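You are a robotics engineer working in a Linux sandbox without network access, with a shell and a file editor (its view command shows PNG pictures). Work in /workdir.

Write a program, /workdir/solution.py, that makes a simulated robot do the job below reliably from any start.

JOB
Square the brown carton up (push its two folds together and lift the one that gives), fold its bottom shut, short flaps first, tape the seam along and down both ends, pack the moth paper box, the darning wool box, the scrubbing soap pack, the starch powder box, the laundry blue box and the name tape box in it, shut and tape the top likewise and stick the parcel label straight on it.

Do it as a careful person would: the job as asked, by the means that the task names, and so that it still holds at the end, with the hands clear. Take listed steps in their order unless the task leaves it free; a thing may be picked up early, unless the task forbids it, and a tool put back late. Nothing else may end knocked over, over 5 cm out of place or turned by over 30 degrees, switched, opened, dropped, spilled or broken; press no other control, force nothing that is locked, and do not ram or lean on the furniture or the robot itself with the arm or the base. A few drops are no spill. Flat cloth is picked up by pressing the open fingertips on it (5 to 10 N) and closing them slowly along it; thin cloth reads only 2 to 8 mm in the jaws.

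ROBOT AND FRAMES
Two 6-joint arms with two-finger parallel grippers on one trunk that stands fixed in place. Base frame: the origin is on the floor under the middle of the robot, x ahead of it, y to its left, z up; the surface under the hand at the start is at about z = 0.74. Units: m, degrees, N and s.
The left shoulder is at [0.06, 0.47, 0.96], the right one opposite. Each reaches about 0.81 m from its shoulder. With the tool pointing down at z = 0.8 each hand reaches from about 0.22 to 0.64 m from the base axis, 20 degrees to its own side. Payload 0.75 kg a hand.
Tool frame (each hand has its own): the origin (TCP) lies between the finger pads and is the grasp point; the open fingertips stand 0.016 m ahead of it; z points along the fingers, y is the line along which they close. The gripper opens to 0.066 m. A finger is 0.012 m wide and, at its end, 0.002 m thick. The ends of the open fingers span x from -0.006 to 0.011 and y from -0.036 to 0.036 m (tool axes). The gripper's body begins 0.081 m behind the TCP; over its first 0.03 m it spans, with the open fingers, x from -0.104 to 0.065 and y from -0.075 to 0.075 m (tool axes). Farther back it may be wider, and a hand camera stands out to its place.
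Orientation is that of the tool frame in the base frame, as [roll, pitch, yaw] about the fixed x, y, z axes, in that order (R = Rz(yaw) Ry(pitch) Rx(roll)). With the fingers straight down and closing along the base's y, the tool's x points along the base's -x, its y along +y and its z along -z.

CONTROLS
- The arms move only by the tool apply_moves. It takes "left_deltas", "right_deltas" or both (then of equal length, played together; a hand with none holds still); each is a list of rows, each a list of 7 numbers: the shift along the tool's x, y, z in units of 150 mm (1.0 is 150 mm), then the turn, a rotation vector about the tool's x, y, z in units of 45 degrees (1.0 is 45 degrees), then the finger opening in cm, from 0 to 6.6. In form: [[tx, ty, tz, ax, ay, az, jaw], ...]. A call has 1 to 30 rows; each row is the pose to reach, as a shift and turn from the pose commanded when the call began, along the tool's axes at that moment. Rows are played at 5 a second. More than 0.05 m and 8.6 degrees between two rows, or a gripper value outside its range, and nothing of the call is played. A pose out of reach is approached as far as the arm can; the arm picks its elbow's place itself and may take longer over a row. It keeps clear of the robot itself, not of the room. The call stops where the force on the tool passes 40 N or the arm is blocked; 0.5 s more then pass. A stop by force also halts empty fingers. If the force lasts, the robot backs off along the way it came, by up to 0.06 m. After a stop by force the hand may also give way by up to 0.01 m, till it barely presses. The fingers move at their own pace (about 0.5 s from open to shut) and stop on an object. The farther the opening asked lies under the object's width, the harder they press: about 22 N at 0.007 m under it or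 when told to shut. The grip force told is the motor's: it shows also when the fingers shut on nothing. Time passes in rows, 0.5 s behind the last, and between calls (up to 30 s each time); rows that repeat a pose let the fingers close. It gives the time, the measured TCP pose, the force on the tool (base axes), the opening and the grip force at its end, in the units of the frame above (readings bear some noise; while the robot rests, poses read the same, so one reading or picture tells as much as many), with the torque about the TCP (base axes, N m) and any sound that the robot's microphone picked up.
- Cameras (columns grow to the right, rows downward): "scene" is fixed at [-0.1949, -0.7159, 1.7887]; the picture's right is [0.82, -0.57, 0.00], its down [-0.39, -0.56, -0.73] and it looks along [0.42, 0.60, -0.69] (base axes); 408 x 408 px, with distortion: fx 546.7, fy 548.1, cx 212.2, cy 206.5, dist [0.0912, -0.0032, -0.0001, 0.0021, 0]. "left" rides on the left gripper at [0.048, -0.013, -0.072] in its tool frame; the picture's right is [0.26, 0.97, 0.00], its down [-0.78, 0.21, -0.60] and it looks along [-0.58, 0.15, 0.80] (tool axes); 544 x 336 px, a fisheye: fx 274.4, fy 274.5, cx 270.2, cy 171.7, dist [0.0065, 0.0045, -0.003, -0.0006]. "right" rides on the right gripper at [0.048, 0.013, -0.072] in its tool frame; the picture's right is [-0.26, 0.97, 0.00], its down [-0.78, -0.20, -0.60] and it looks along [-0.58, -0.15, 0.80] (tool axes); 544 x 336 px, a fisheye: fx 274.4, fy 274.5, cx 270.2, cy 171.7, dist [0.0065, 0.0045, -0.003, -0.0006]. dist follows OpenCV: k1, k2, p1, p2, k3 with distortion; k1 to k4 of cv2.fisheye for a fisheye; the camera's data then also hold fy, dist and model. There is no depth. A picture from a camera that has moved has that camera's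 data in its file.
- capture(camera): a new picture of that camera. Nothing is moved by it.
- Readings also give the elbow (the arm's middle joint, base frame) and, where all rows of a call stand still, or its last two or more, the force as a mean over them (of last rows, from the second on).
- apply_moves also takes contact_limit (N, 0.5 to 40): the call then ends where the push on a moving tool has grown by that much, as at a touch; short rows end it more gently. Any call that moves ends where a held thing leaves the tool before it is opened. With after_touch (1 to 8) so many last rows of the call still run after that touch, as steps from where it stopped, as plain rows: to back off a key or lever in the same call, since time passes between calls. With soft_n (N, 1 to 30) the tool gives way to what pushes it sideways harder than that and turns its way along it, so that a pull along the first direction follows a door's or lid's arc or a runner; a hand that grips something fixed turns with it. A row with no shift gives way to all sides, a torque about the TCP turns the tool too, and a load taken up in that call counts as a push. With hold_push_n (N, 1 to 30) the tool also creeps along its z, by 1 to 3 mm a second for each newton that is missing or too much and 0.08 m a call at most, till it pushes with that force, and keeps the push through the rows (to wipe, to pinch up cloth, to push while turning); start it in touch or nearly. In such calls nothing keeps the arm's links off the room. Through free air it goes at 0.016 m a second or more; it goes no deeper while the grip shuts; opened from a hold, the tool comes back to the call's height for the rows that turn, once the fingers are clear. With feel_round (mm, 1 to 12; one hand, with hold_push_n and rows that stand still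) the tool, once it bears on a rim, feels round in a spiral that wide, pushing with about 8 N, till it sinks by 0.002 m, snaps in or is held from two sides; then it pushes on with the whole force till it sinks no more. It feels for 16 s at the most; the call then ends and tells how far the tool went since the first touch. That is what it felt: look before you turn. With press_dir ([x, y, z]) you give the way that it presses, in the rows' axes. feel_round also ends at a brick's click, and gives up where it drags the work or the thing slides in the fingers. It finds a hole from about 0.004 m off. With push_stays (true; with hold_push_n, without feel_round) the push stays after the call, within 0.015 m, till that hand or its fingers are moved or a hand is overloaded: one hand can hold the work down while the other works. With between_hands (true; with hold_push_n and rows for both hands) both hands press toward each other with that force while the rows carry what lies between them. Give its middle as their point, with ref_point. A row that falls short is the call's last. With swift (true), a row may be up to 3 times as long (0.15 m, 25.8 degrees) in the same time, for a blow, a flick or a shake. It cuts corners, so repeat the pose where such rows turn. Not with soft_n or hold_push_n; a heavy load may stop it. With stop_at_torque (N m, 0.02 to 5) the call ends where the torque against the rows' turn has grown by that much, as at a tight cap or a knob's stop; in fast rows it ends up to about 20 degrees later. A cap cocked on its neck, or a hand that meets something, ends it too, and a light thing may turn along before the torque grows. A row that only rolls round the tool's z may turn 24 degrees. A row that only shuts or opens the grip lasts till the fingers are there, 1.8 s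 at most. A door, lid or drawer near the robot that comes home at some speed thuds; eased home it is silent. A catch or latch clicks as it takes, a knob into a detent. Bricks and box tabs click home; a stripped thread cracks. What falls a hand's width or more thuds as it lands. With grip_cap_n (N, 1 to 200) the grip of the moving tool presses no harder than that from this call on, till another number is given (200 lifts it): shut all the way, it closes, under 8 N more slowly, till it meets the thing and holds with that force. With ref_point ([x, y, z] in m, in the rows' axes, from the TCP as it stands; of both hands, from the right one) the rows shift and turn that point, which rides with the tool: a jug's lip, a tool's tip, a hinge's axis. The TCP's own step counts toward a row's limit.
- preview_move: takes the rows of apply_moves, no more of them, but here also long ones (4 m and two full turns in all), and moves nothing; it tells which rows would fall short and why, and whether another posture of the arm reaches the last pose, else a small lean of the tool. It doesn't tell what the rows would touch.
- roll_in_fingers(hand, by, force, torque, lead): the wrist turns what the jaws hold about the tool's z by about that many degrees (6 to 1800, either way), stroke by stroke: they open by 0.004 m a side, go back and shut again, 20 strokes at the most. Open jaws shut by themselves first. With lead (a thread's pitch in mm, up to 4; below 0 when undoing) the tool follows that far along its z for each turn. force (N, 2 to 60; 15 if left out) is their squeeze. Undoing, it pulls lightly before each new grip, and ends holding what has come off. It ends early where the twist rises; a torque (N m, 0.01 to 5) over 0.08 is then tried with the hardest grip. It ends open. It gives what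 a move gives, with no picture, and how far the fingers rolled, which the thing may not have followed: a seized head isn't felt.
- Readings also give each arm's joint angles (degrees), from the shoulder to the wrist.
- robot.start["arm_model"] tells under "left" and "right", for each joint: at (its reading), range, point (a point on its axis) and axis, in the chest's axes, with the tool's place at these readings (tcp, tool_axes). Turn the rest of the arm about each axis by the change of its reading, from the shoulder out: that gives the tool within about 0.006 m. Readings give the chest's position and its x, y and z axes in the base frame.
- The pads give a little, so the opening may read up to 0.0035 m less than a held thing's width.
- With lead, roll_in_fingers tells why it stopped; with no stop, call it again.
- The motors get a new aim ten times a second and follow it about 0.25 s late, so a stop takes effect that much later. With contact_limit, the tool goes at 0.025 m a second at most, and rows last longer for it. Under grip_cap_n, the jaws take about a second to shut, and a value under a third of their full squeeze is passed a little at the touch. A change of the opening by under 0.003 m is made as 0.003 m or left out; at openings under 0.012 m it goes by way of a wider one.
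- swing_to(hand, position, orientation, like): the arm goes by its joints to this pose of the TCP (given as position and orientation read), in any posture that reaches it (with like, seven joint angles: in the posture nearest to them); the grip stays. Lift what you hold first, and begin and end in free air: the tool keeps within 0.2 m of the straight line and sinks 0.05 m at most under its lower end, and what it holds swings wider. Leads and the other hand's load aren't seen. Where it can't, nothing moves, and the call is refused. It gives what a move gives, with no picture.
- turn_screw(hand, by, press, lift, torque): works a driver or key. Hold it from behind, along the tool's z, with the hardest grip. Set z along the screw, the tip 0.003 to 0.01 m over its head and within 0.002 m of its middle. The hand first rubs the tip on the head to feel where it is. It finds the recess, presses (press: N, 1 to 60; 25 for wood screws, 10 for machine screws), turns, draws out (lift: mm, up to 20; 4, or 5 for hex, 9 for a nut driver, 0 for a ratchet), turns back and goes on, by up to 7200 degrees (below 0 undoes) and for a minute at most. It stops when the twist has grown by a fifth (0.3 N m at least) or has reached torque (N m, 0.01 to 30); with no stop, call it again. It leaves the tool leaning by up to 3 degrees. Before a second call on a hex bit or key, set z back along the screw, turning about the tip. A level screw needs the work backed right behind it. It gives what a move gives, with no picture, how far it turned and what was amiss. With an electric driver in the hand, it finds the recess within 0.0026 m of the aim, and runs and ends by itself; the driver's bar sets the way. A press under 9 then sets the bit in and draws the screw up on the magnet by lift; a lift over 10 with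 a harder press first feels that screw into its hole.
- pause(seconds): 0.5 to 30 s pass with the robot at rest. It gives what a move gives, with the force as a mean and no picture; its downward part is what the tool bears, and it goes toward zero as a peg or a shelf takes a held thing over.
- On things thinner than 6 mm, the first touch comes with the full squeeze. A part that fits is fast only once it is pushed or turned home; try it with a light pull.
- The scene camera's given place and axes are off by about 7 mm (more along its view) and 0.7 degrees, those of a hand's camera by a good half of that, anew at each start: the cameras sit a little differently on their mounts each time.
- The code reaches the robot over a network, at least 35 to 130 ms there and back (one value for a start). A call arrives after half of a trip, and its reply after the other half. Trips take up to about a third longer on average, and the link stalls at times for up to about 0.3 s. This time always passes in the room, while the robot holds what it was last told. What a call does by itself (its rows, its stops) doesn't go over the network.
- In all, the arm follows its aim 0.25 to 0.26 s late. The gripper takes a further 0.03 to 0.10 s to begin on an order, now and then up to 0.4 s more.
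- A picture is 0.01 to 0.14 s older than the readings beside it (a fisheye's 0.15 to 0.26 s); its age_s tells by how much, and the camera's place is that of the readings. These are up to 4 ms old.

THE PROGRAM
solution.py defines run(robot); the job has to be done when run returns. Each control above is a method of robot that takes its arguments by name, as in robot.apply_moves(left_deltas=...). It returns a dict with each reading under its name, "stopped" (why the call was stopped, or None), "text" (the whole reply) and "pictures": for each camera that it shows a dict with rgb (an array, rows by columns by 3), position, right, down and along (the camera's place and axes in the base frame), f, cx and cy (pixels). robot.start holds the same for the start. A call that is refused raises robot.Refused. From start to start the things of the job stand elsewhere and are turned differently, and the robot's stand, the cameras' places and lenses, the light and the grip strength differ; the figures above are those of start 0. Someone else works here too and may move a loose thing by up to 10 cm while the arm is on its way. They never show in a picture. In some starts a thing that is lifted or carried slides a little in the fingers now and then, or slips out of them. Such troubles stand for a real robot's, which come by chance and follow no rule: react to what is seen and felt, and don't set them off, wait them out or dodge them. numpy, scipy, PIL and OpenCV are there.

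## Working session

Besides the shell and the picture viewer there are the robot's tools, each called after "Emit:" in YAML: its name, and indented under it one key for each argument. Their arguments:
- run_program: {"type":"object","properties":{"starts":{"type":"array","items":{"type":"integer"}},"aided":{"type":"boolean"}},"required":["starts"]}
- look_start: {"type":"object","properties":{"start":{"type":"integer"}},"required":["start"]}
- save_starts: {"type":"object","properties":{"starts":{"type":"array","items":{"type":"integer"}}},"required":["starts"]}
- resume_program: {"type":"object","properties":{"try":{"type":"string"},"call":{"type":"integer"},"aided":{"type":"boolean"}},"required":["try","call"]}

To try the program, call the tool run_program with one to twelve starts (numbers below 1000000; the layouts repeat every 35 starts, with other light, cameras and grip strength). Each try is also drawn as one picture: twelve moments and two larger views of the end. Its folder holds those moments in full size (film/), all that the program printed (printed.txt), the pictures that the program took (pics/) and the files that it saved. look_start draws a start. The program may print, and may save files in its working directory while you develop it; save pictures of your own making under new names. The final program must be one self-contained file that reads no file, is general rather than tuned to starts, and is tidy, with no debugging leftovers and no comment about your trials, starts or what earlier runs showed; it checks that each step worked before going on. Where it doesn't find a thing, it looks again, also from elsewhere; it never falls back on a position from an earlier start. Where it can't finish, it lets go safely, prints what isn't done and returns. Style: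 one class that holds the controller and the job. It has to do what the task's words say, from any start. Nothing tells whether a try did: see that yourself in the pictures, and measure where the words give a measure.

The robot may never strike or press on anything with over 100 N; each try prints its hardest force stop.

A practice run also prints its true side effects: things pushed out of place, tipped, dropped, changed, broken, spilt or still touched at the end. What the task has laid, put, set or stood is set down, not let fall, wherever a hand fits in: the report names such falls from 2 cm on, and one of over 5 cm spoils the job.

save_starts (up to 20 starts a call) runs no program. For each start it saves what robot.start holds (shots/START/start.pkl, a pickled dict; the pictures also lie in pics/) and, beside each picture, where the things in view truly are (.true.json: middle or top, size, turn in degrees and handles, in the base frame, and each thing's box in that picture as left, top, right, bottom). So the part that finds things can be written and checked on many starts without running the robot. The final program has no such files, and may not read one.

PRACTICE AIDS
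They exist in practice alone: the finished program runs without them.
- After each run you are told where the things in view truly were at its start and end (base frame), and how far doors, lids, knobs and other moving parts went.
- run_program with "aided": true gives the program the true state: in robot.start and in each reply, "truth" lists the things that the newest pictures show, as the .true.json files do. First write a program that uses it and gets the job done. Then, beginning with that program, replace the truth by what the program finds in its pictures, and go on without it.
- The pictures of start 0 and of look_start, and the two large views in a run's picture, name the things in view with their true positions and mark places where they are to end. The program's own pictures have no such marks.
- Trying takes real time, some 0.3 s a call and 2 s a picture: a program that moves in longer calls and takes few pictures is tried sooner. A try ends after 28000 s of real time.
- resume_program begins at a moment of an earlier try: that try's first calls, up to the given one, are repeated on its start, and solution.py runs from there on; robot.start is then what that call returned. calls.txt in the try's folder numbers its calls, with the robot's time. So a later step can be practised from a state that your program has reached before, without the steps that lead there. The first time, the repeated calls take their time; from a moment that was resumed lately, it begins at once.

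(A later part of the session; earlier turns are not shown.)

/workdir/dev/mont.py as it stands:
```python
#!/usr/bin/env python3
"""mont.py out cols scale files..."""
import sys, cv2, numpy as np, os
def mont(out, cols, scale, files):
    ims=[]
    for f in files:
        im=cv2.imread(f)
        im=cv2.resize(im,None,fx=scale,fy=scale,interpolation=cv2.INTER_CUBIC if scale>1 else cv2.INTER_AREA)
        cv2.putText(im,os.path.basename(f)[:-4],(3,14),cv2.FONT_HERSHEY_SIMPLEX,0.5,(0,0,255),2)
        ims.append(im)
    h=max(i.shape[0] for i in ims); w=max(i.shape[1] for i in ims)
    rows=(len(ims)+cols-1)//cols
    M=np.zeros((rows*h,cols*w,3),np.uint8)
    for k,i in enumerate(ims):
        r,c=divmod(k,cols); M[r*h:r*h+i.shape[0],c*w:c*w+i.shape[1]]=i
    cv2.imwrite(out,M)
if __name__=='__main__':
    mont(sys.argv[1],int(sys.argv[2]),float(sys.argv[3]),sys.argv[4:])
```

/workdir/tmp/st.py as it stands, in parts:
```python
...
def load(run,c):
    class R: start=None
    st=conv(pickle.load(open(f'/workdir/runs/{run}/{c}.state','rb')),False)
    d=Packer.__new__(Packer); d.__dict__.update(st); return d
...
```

View /workdir/tmp/v1002.png

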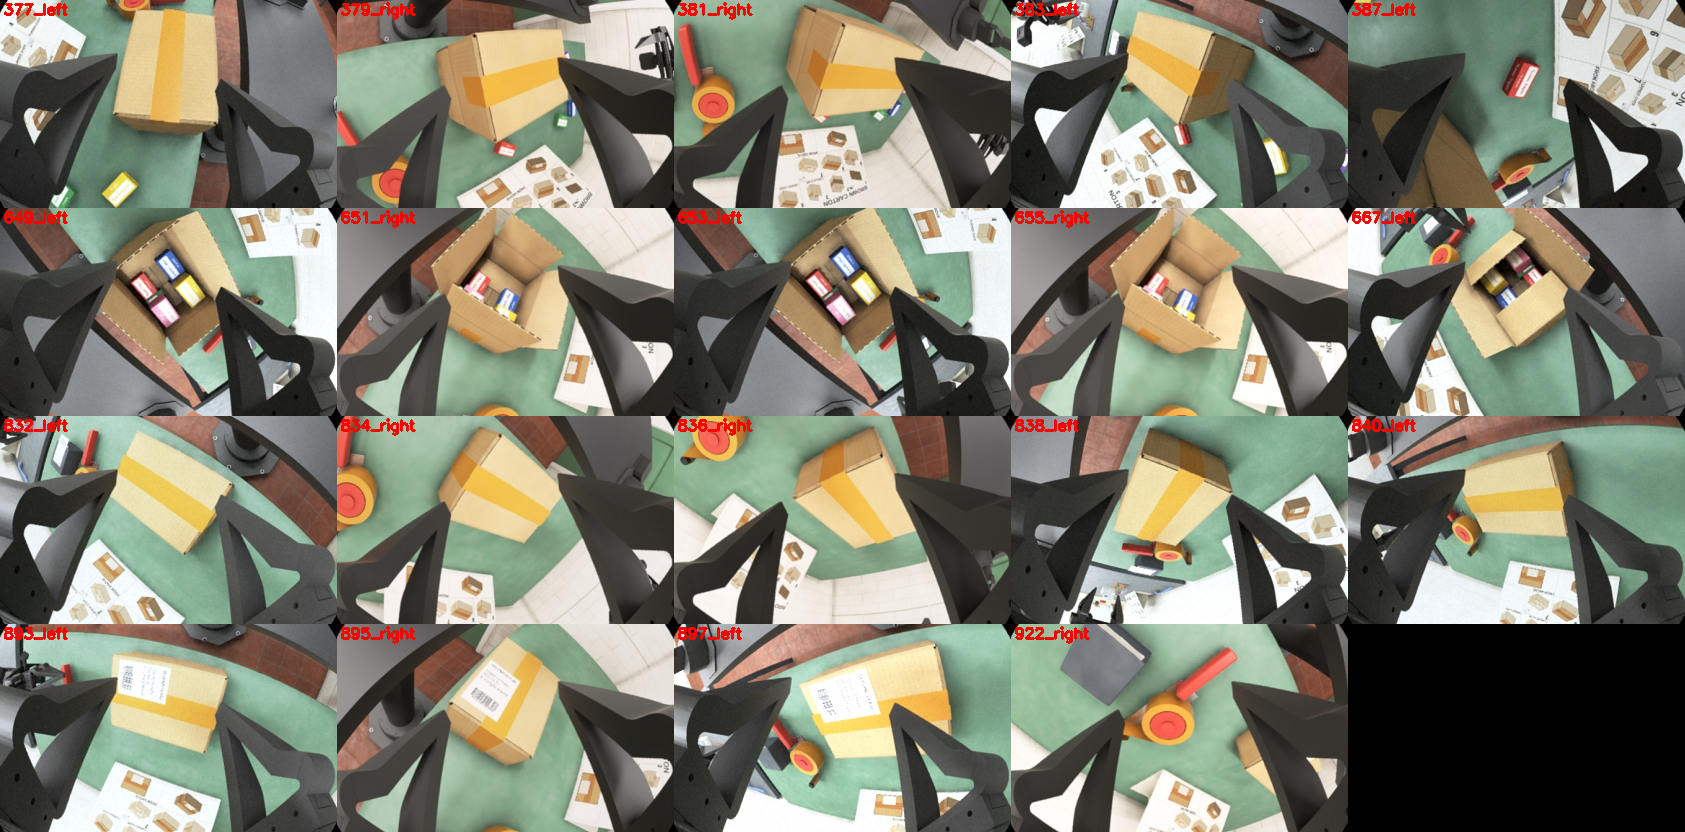

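View /workdir/tmp/v1008.png

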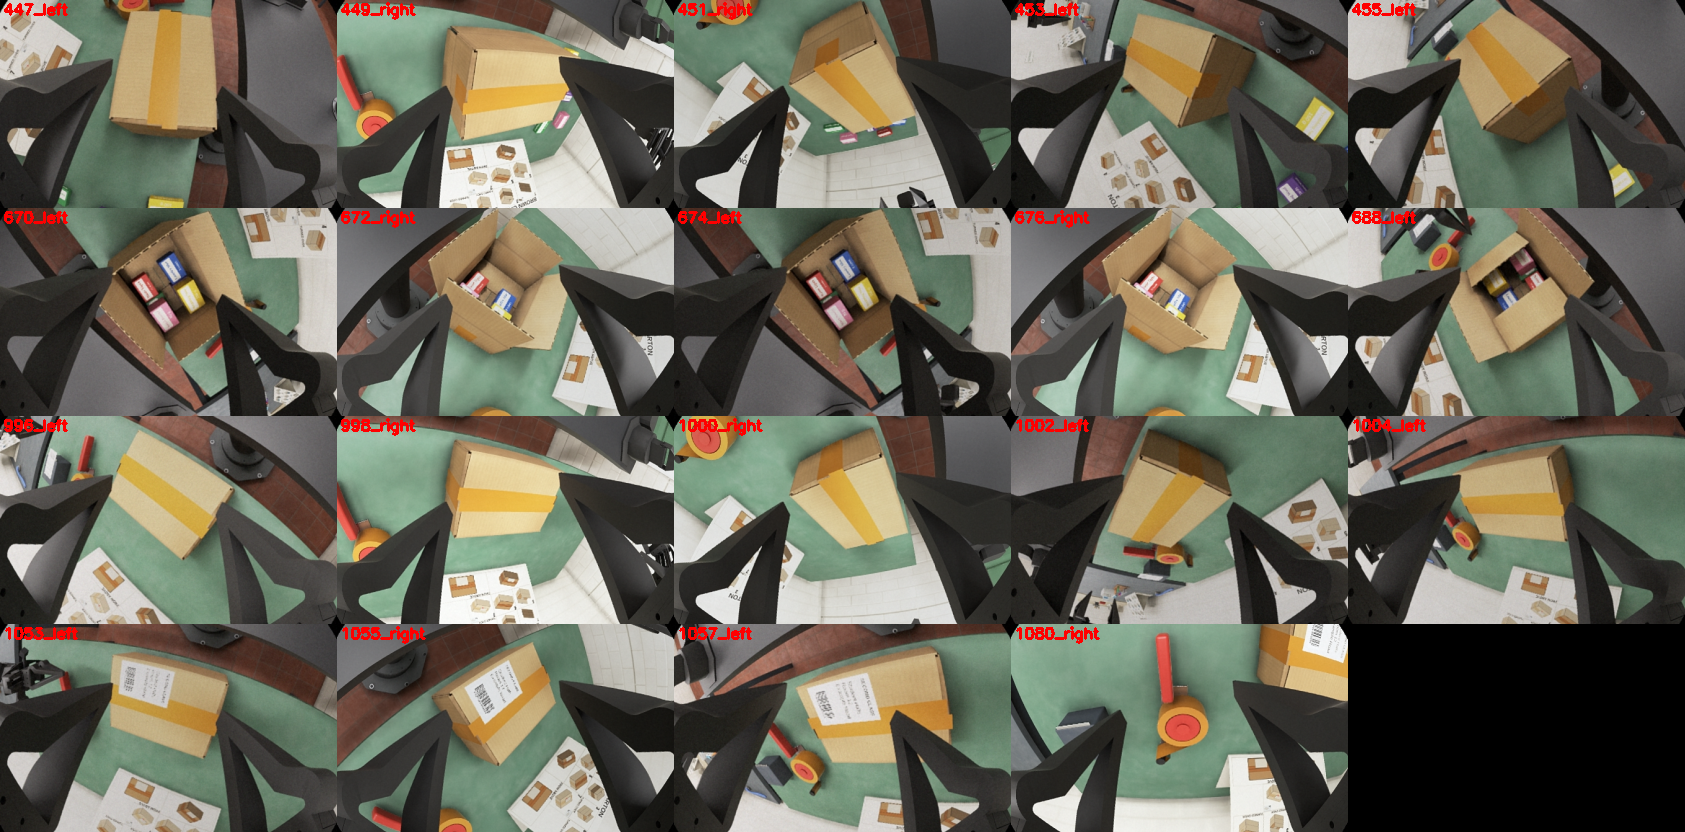

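View /workdir/tmp/v1010.png

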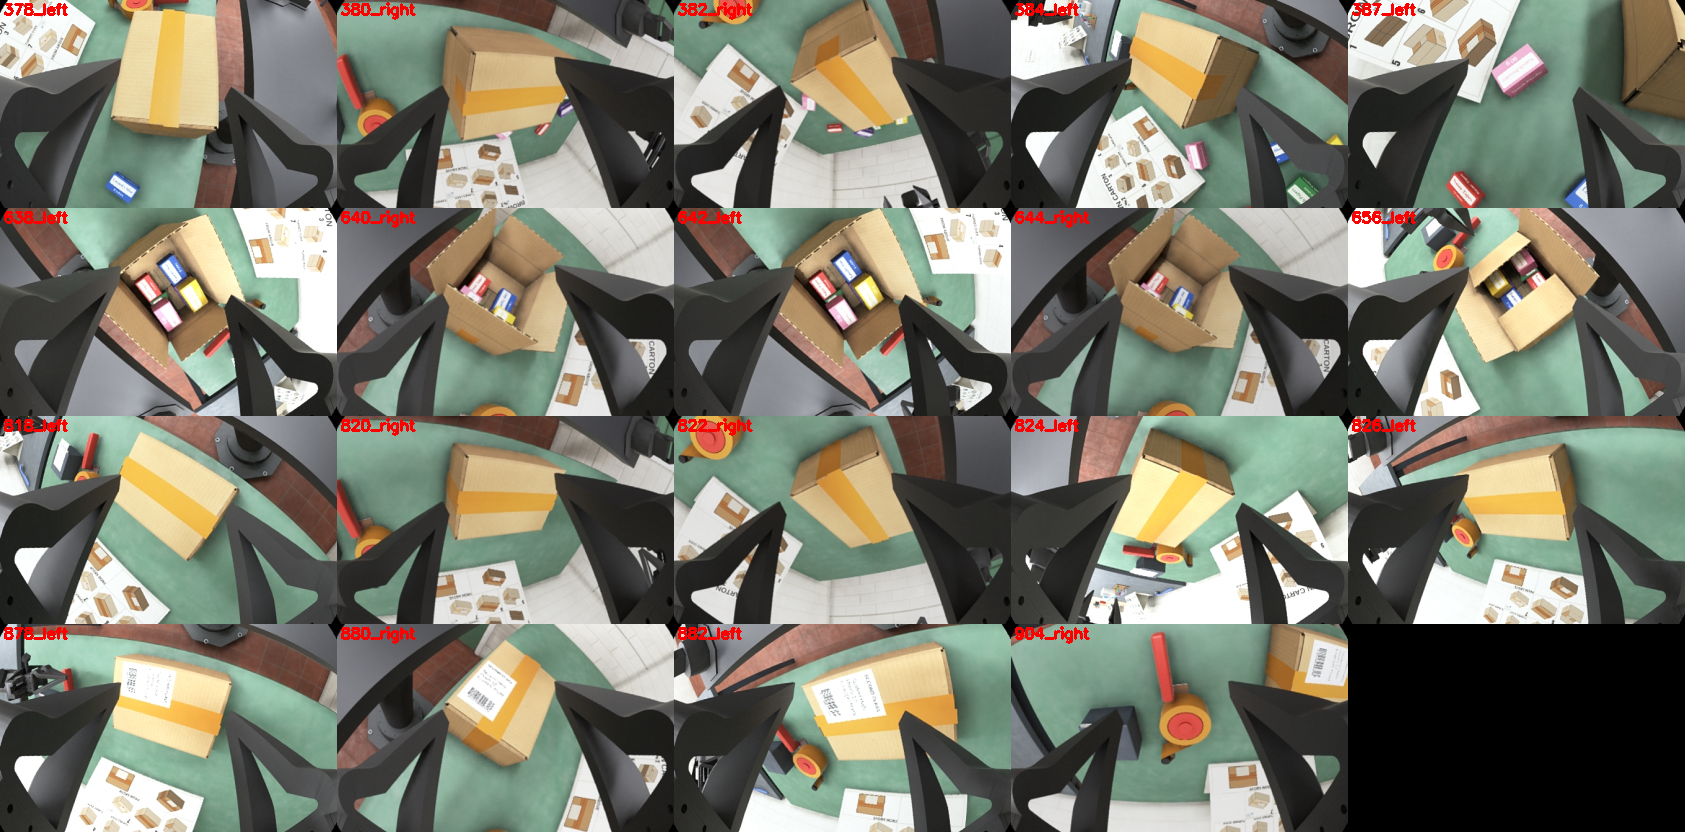

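View /workdir/tmp/v1013.png

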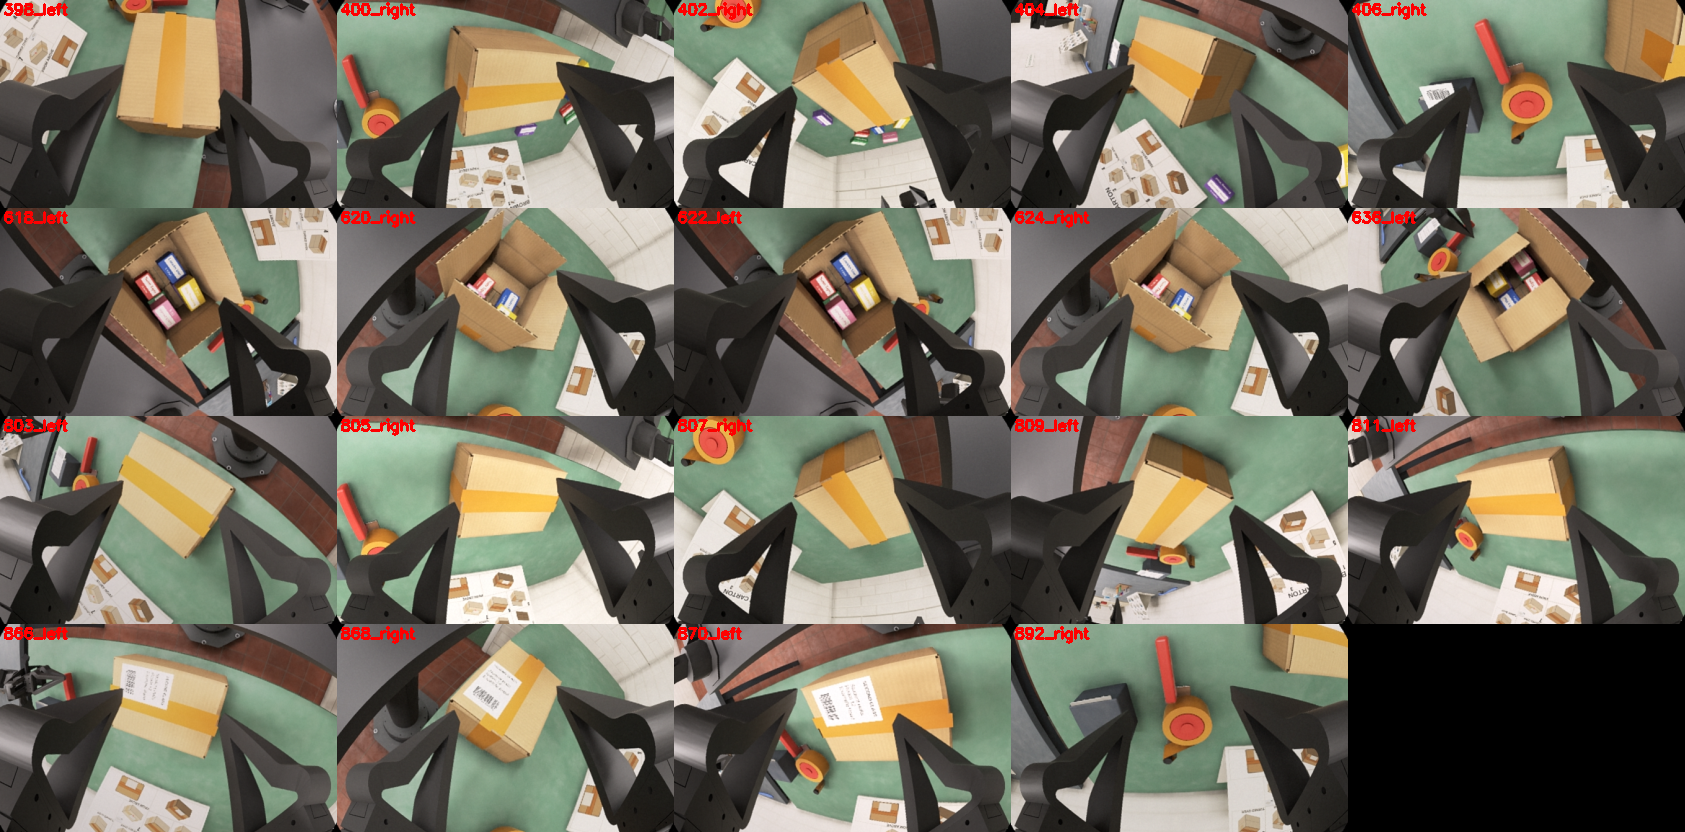

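View /workdir/tmp/v1017.png

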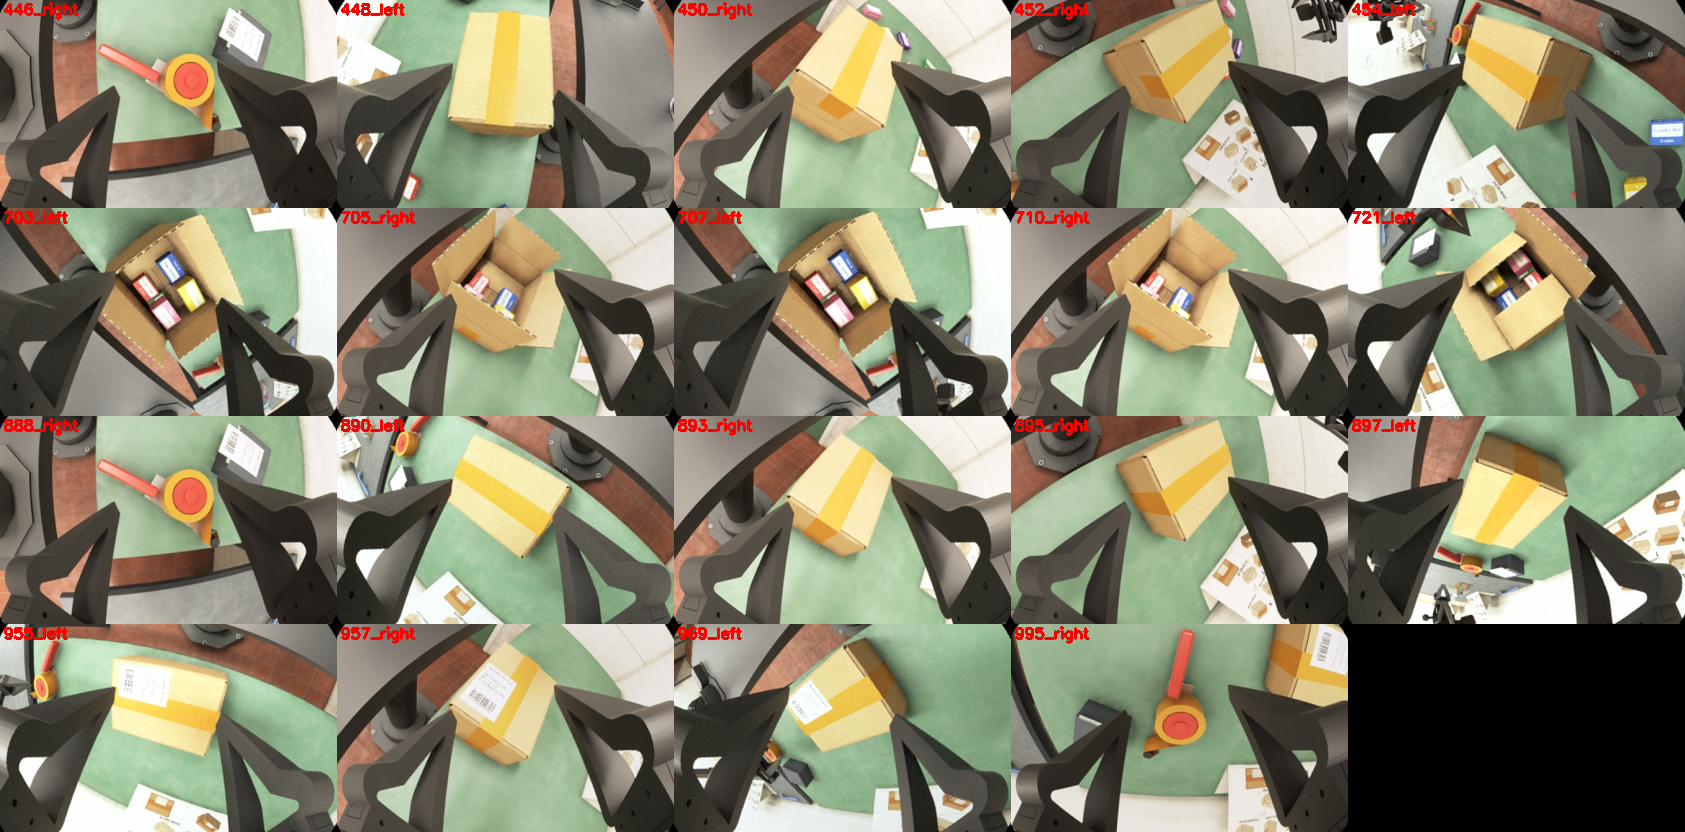

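View /workdir/tmp/v1019.png

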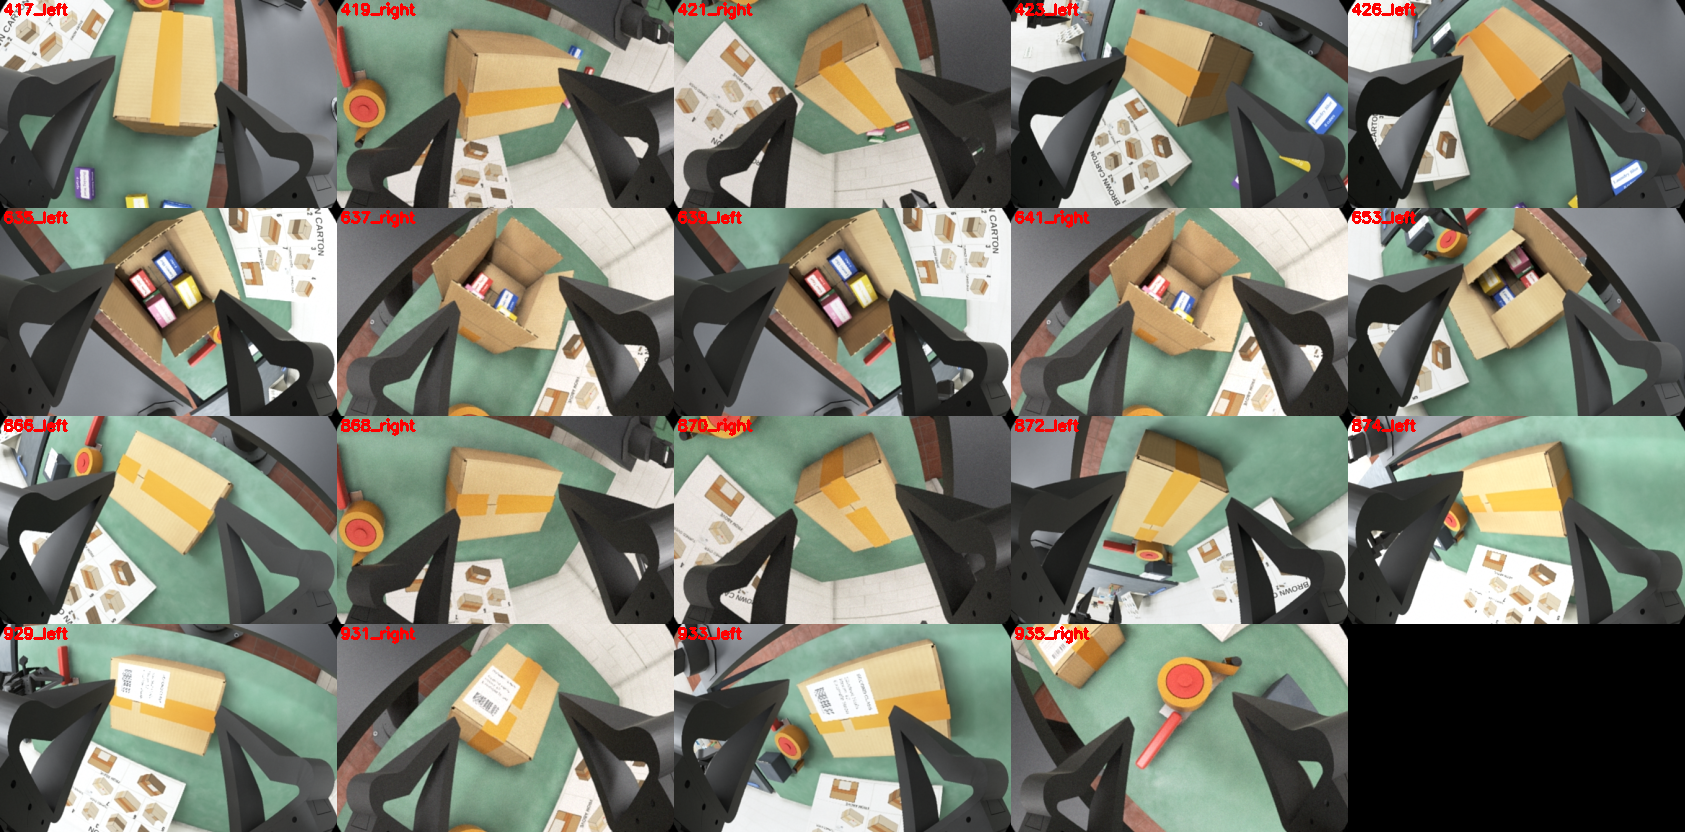

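View /workdir/tmp/v1023.png

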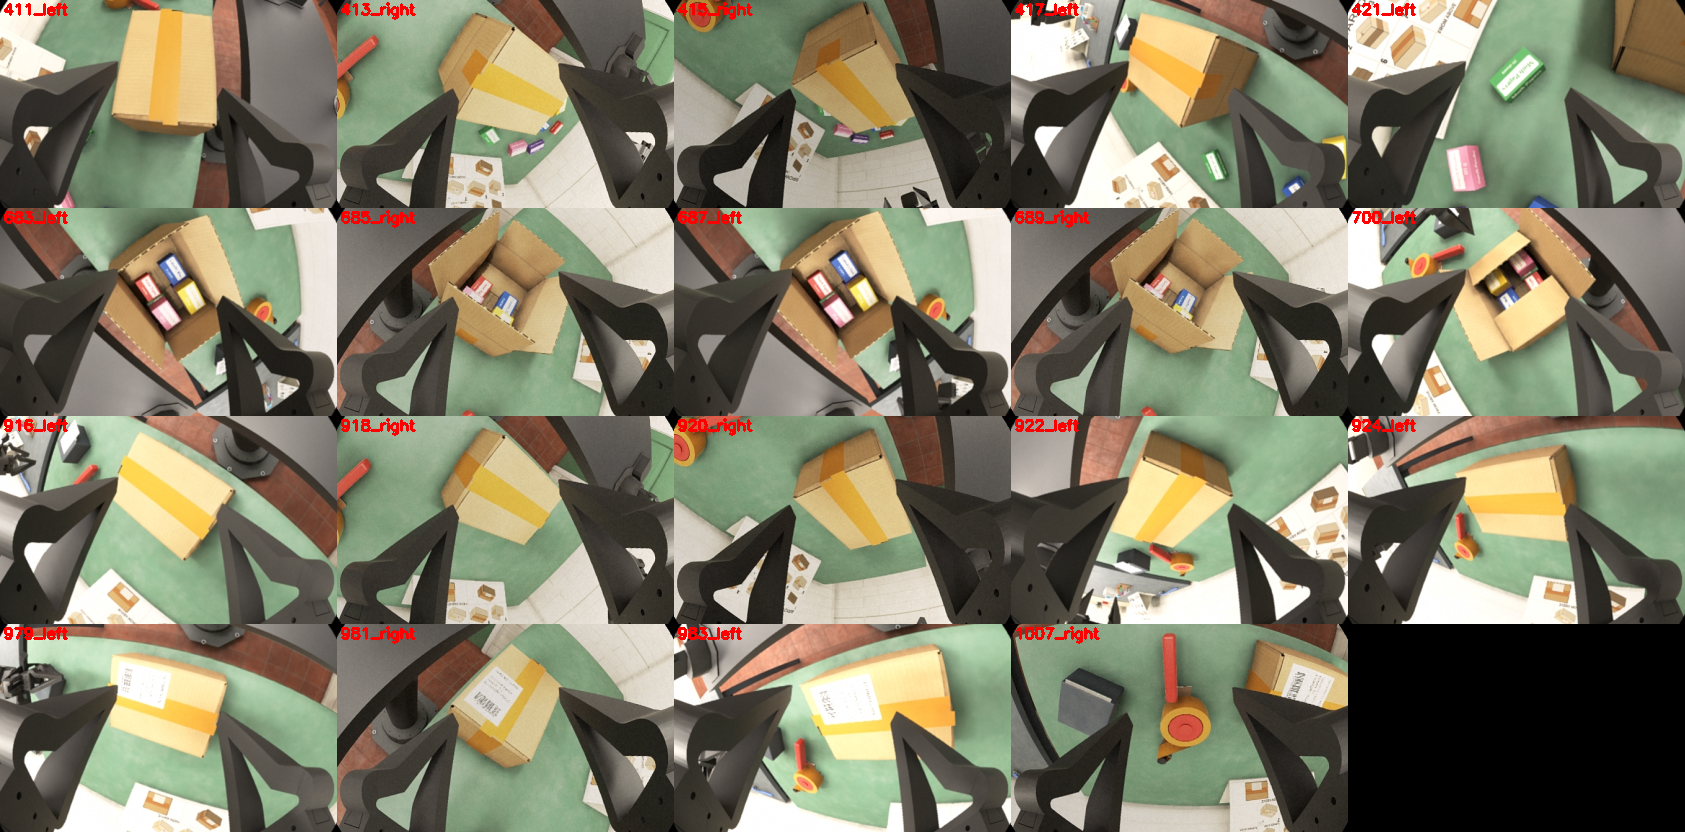

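View /workdir/tmp/v1027.png

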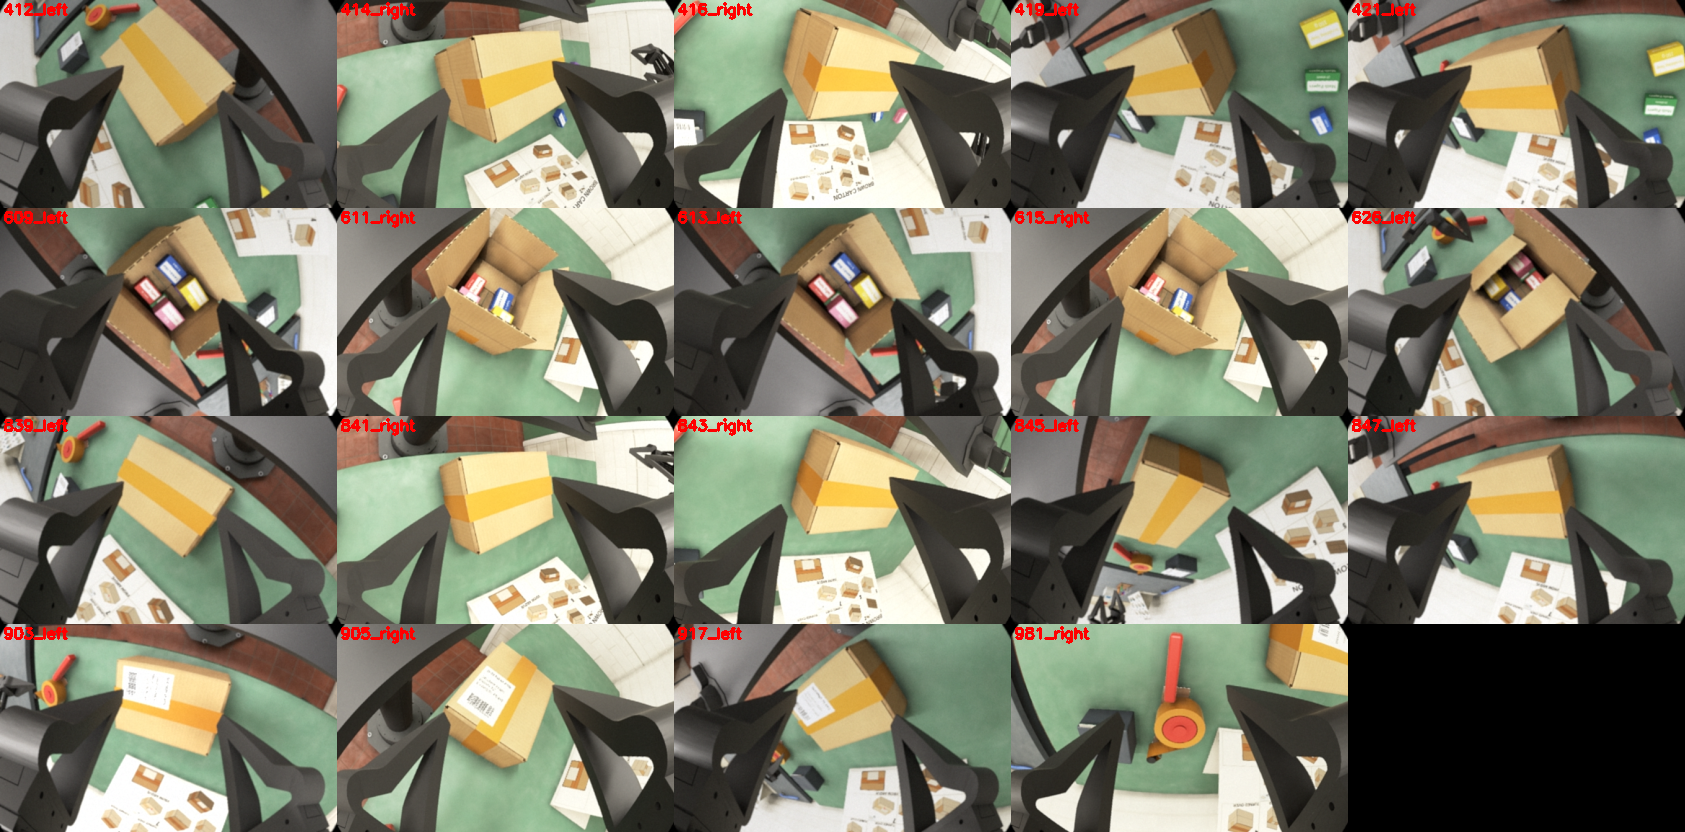

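View /workdir/tmp/v1030.png

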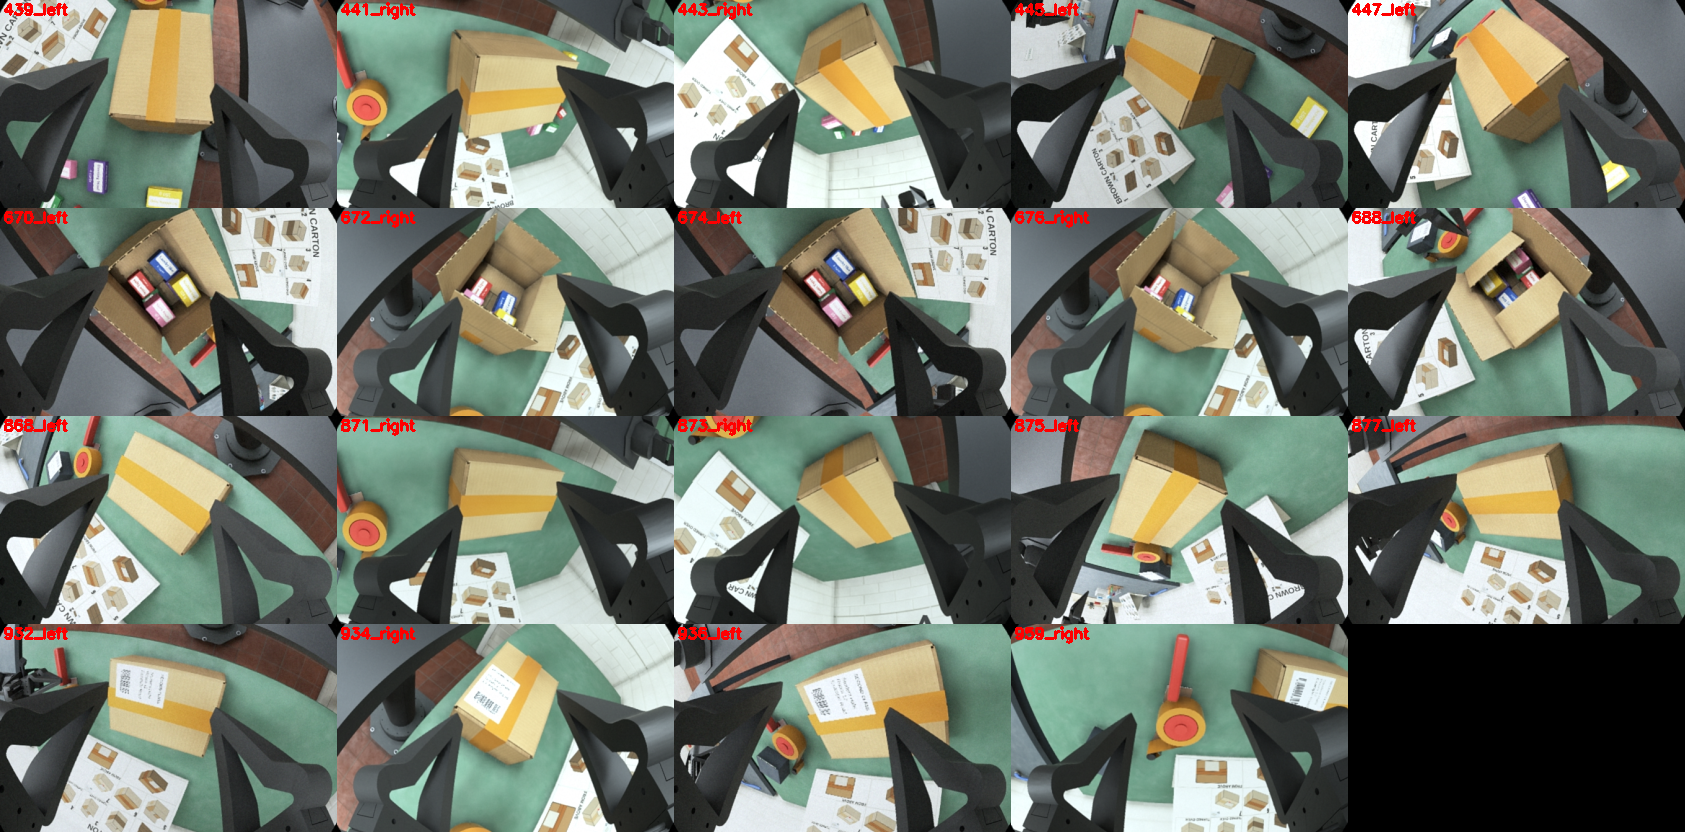

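```bash
cd /workdir; P=runs/113_start1019/pics; ls $P | grep png | sort -n | tail -42 | tr '\n' ' '; python3 dev/mont.py tmp/m.png 3 1.0 $P/866_left.png $P/868_right.png $P/870_right.png $P/872_left.png $P/931_right.png $P/933_left.png
python3 dev/mont.py tmp/m2.png 6 0.5 $(ls $P/*.png | sort -t/ -k4 -n | awk -F/ '{split($4,a,"_"); if (a[1]+0>=700 && a[1]+0<=874) print}')
cat > tmp/items.py <<'E'
import json,glob,sys,numpy as np,os,cv2
rows=[]
for s in sys.argv[1:]:
    L=[]
    for f in sorted(glob.glob(f'runs/113_start{s}/pics/*.json'),key=lambda f:int(os.path.basename(f).split('_')[0])):
        if 'true' in f or 'scene' in f: continue
        d=json.load(open(f)); p=np.array(d['position']); a=np.array(d['along'])
        L.append((f[:-5]+'.png','left' in f,p,p+0.3*a))
    seat=[i for i,(f,l,p,t) in enumerate(L) if l and t[2]>1.0 and t[1]<-0.1]
    b=max(i for i in seat if L[i][3][2]>1.09); t=max(seat)
    item=max(i for i,(f,l,p,q) in enumerate(L[:t]) if l and q[2]<0.78)
    ref=L[item+1]
    idx=[i for i in range(b,item+2) if L[i][1] and np.linalg.norm(L[i][2]-ref[2])<0.03 and np.linalg.norm(L[i][3]-ref[3])<0.04][-8:]
    ims=[]
    for i in idx:
        im=cv2.imread(L[i][0])[40:240,170:370].copy()
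        cv2.putText(im,s+' '+os.path.basename(L[i][0]).split('_')[0],(3,14),cv2.FONT_HERSHEY_SIMPLEX,0.5,(0,0,255),2); ims.append(im)
    ims=[np.zeros((200,200,3),np.uint8)]*(8-len(ims))+ims
    rows.append(np.hstack(ims))
cv2.imwrite('tmp/items.png',np.vstack(rows))
E
python3 tmp/items.py 1002 1005 1008 1010 1013 1017 1019 1023 1027 1030
```

```text
692_right.png 695_right.png 697_left.png 699_right.png 702_right.png 715_left.png 737_right.png 739_left.png 741_right.png 743_right.png 745_right.png 748_right.png 761_left.png 783_right.png 785_left.png 787_right.png 789_right.png 791_left.png 793_left.png 803_right.png 805_left.png 807_right.png 821_left.png 824_right.png 826_right.png 828_right.png 831_right.png 844_left.png 864_right.png 866_left.png 868_right.png 870_right.png 872_left.png 874_left.png 876_right.png 878_left.png 881_right.png 898_left.png 929_left.png 931_right.png 933_left.png 935_right.png 
```

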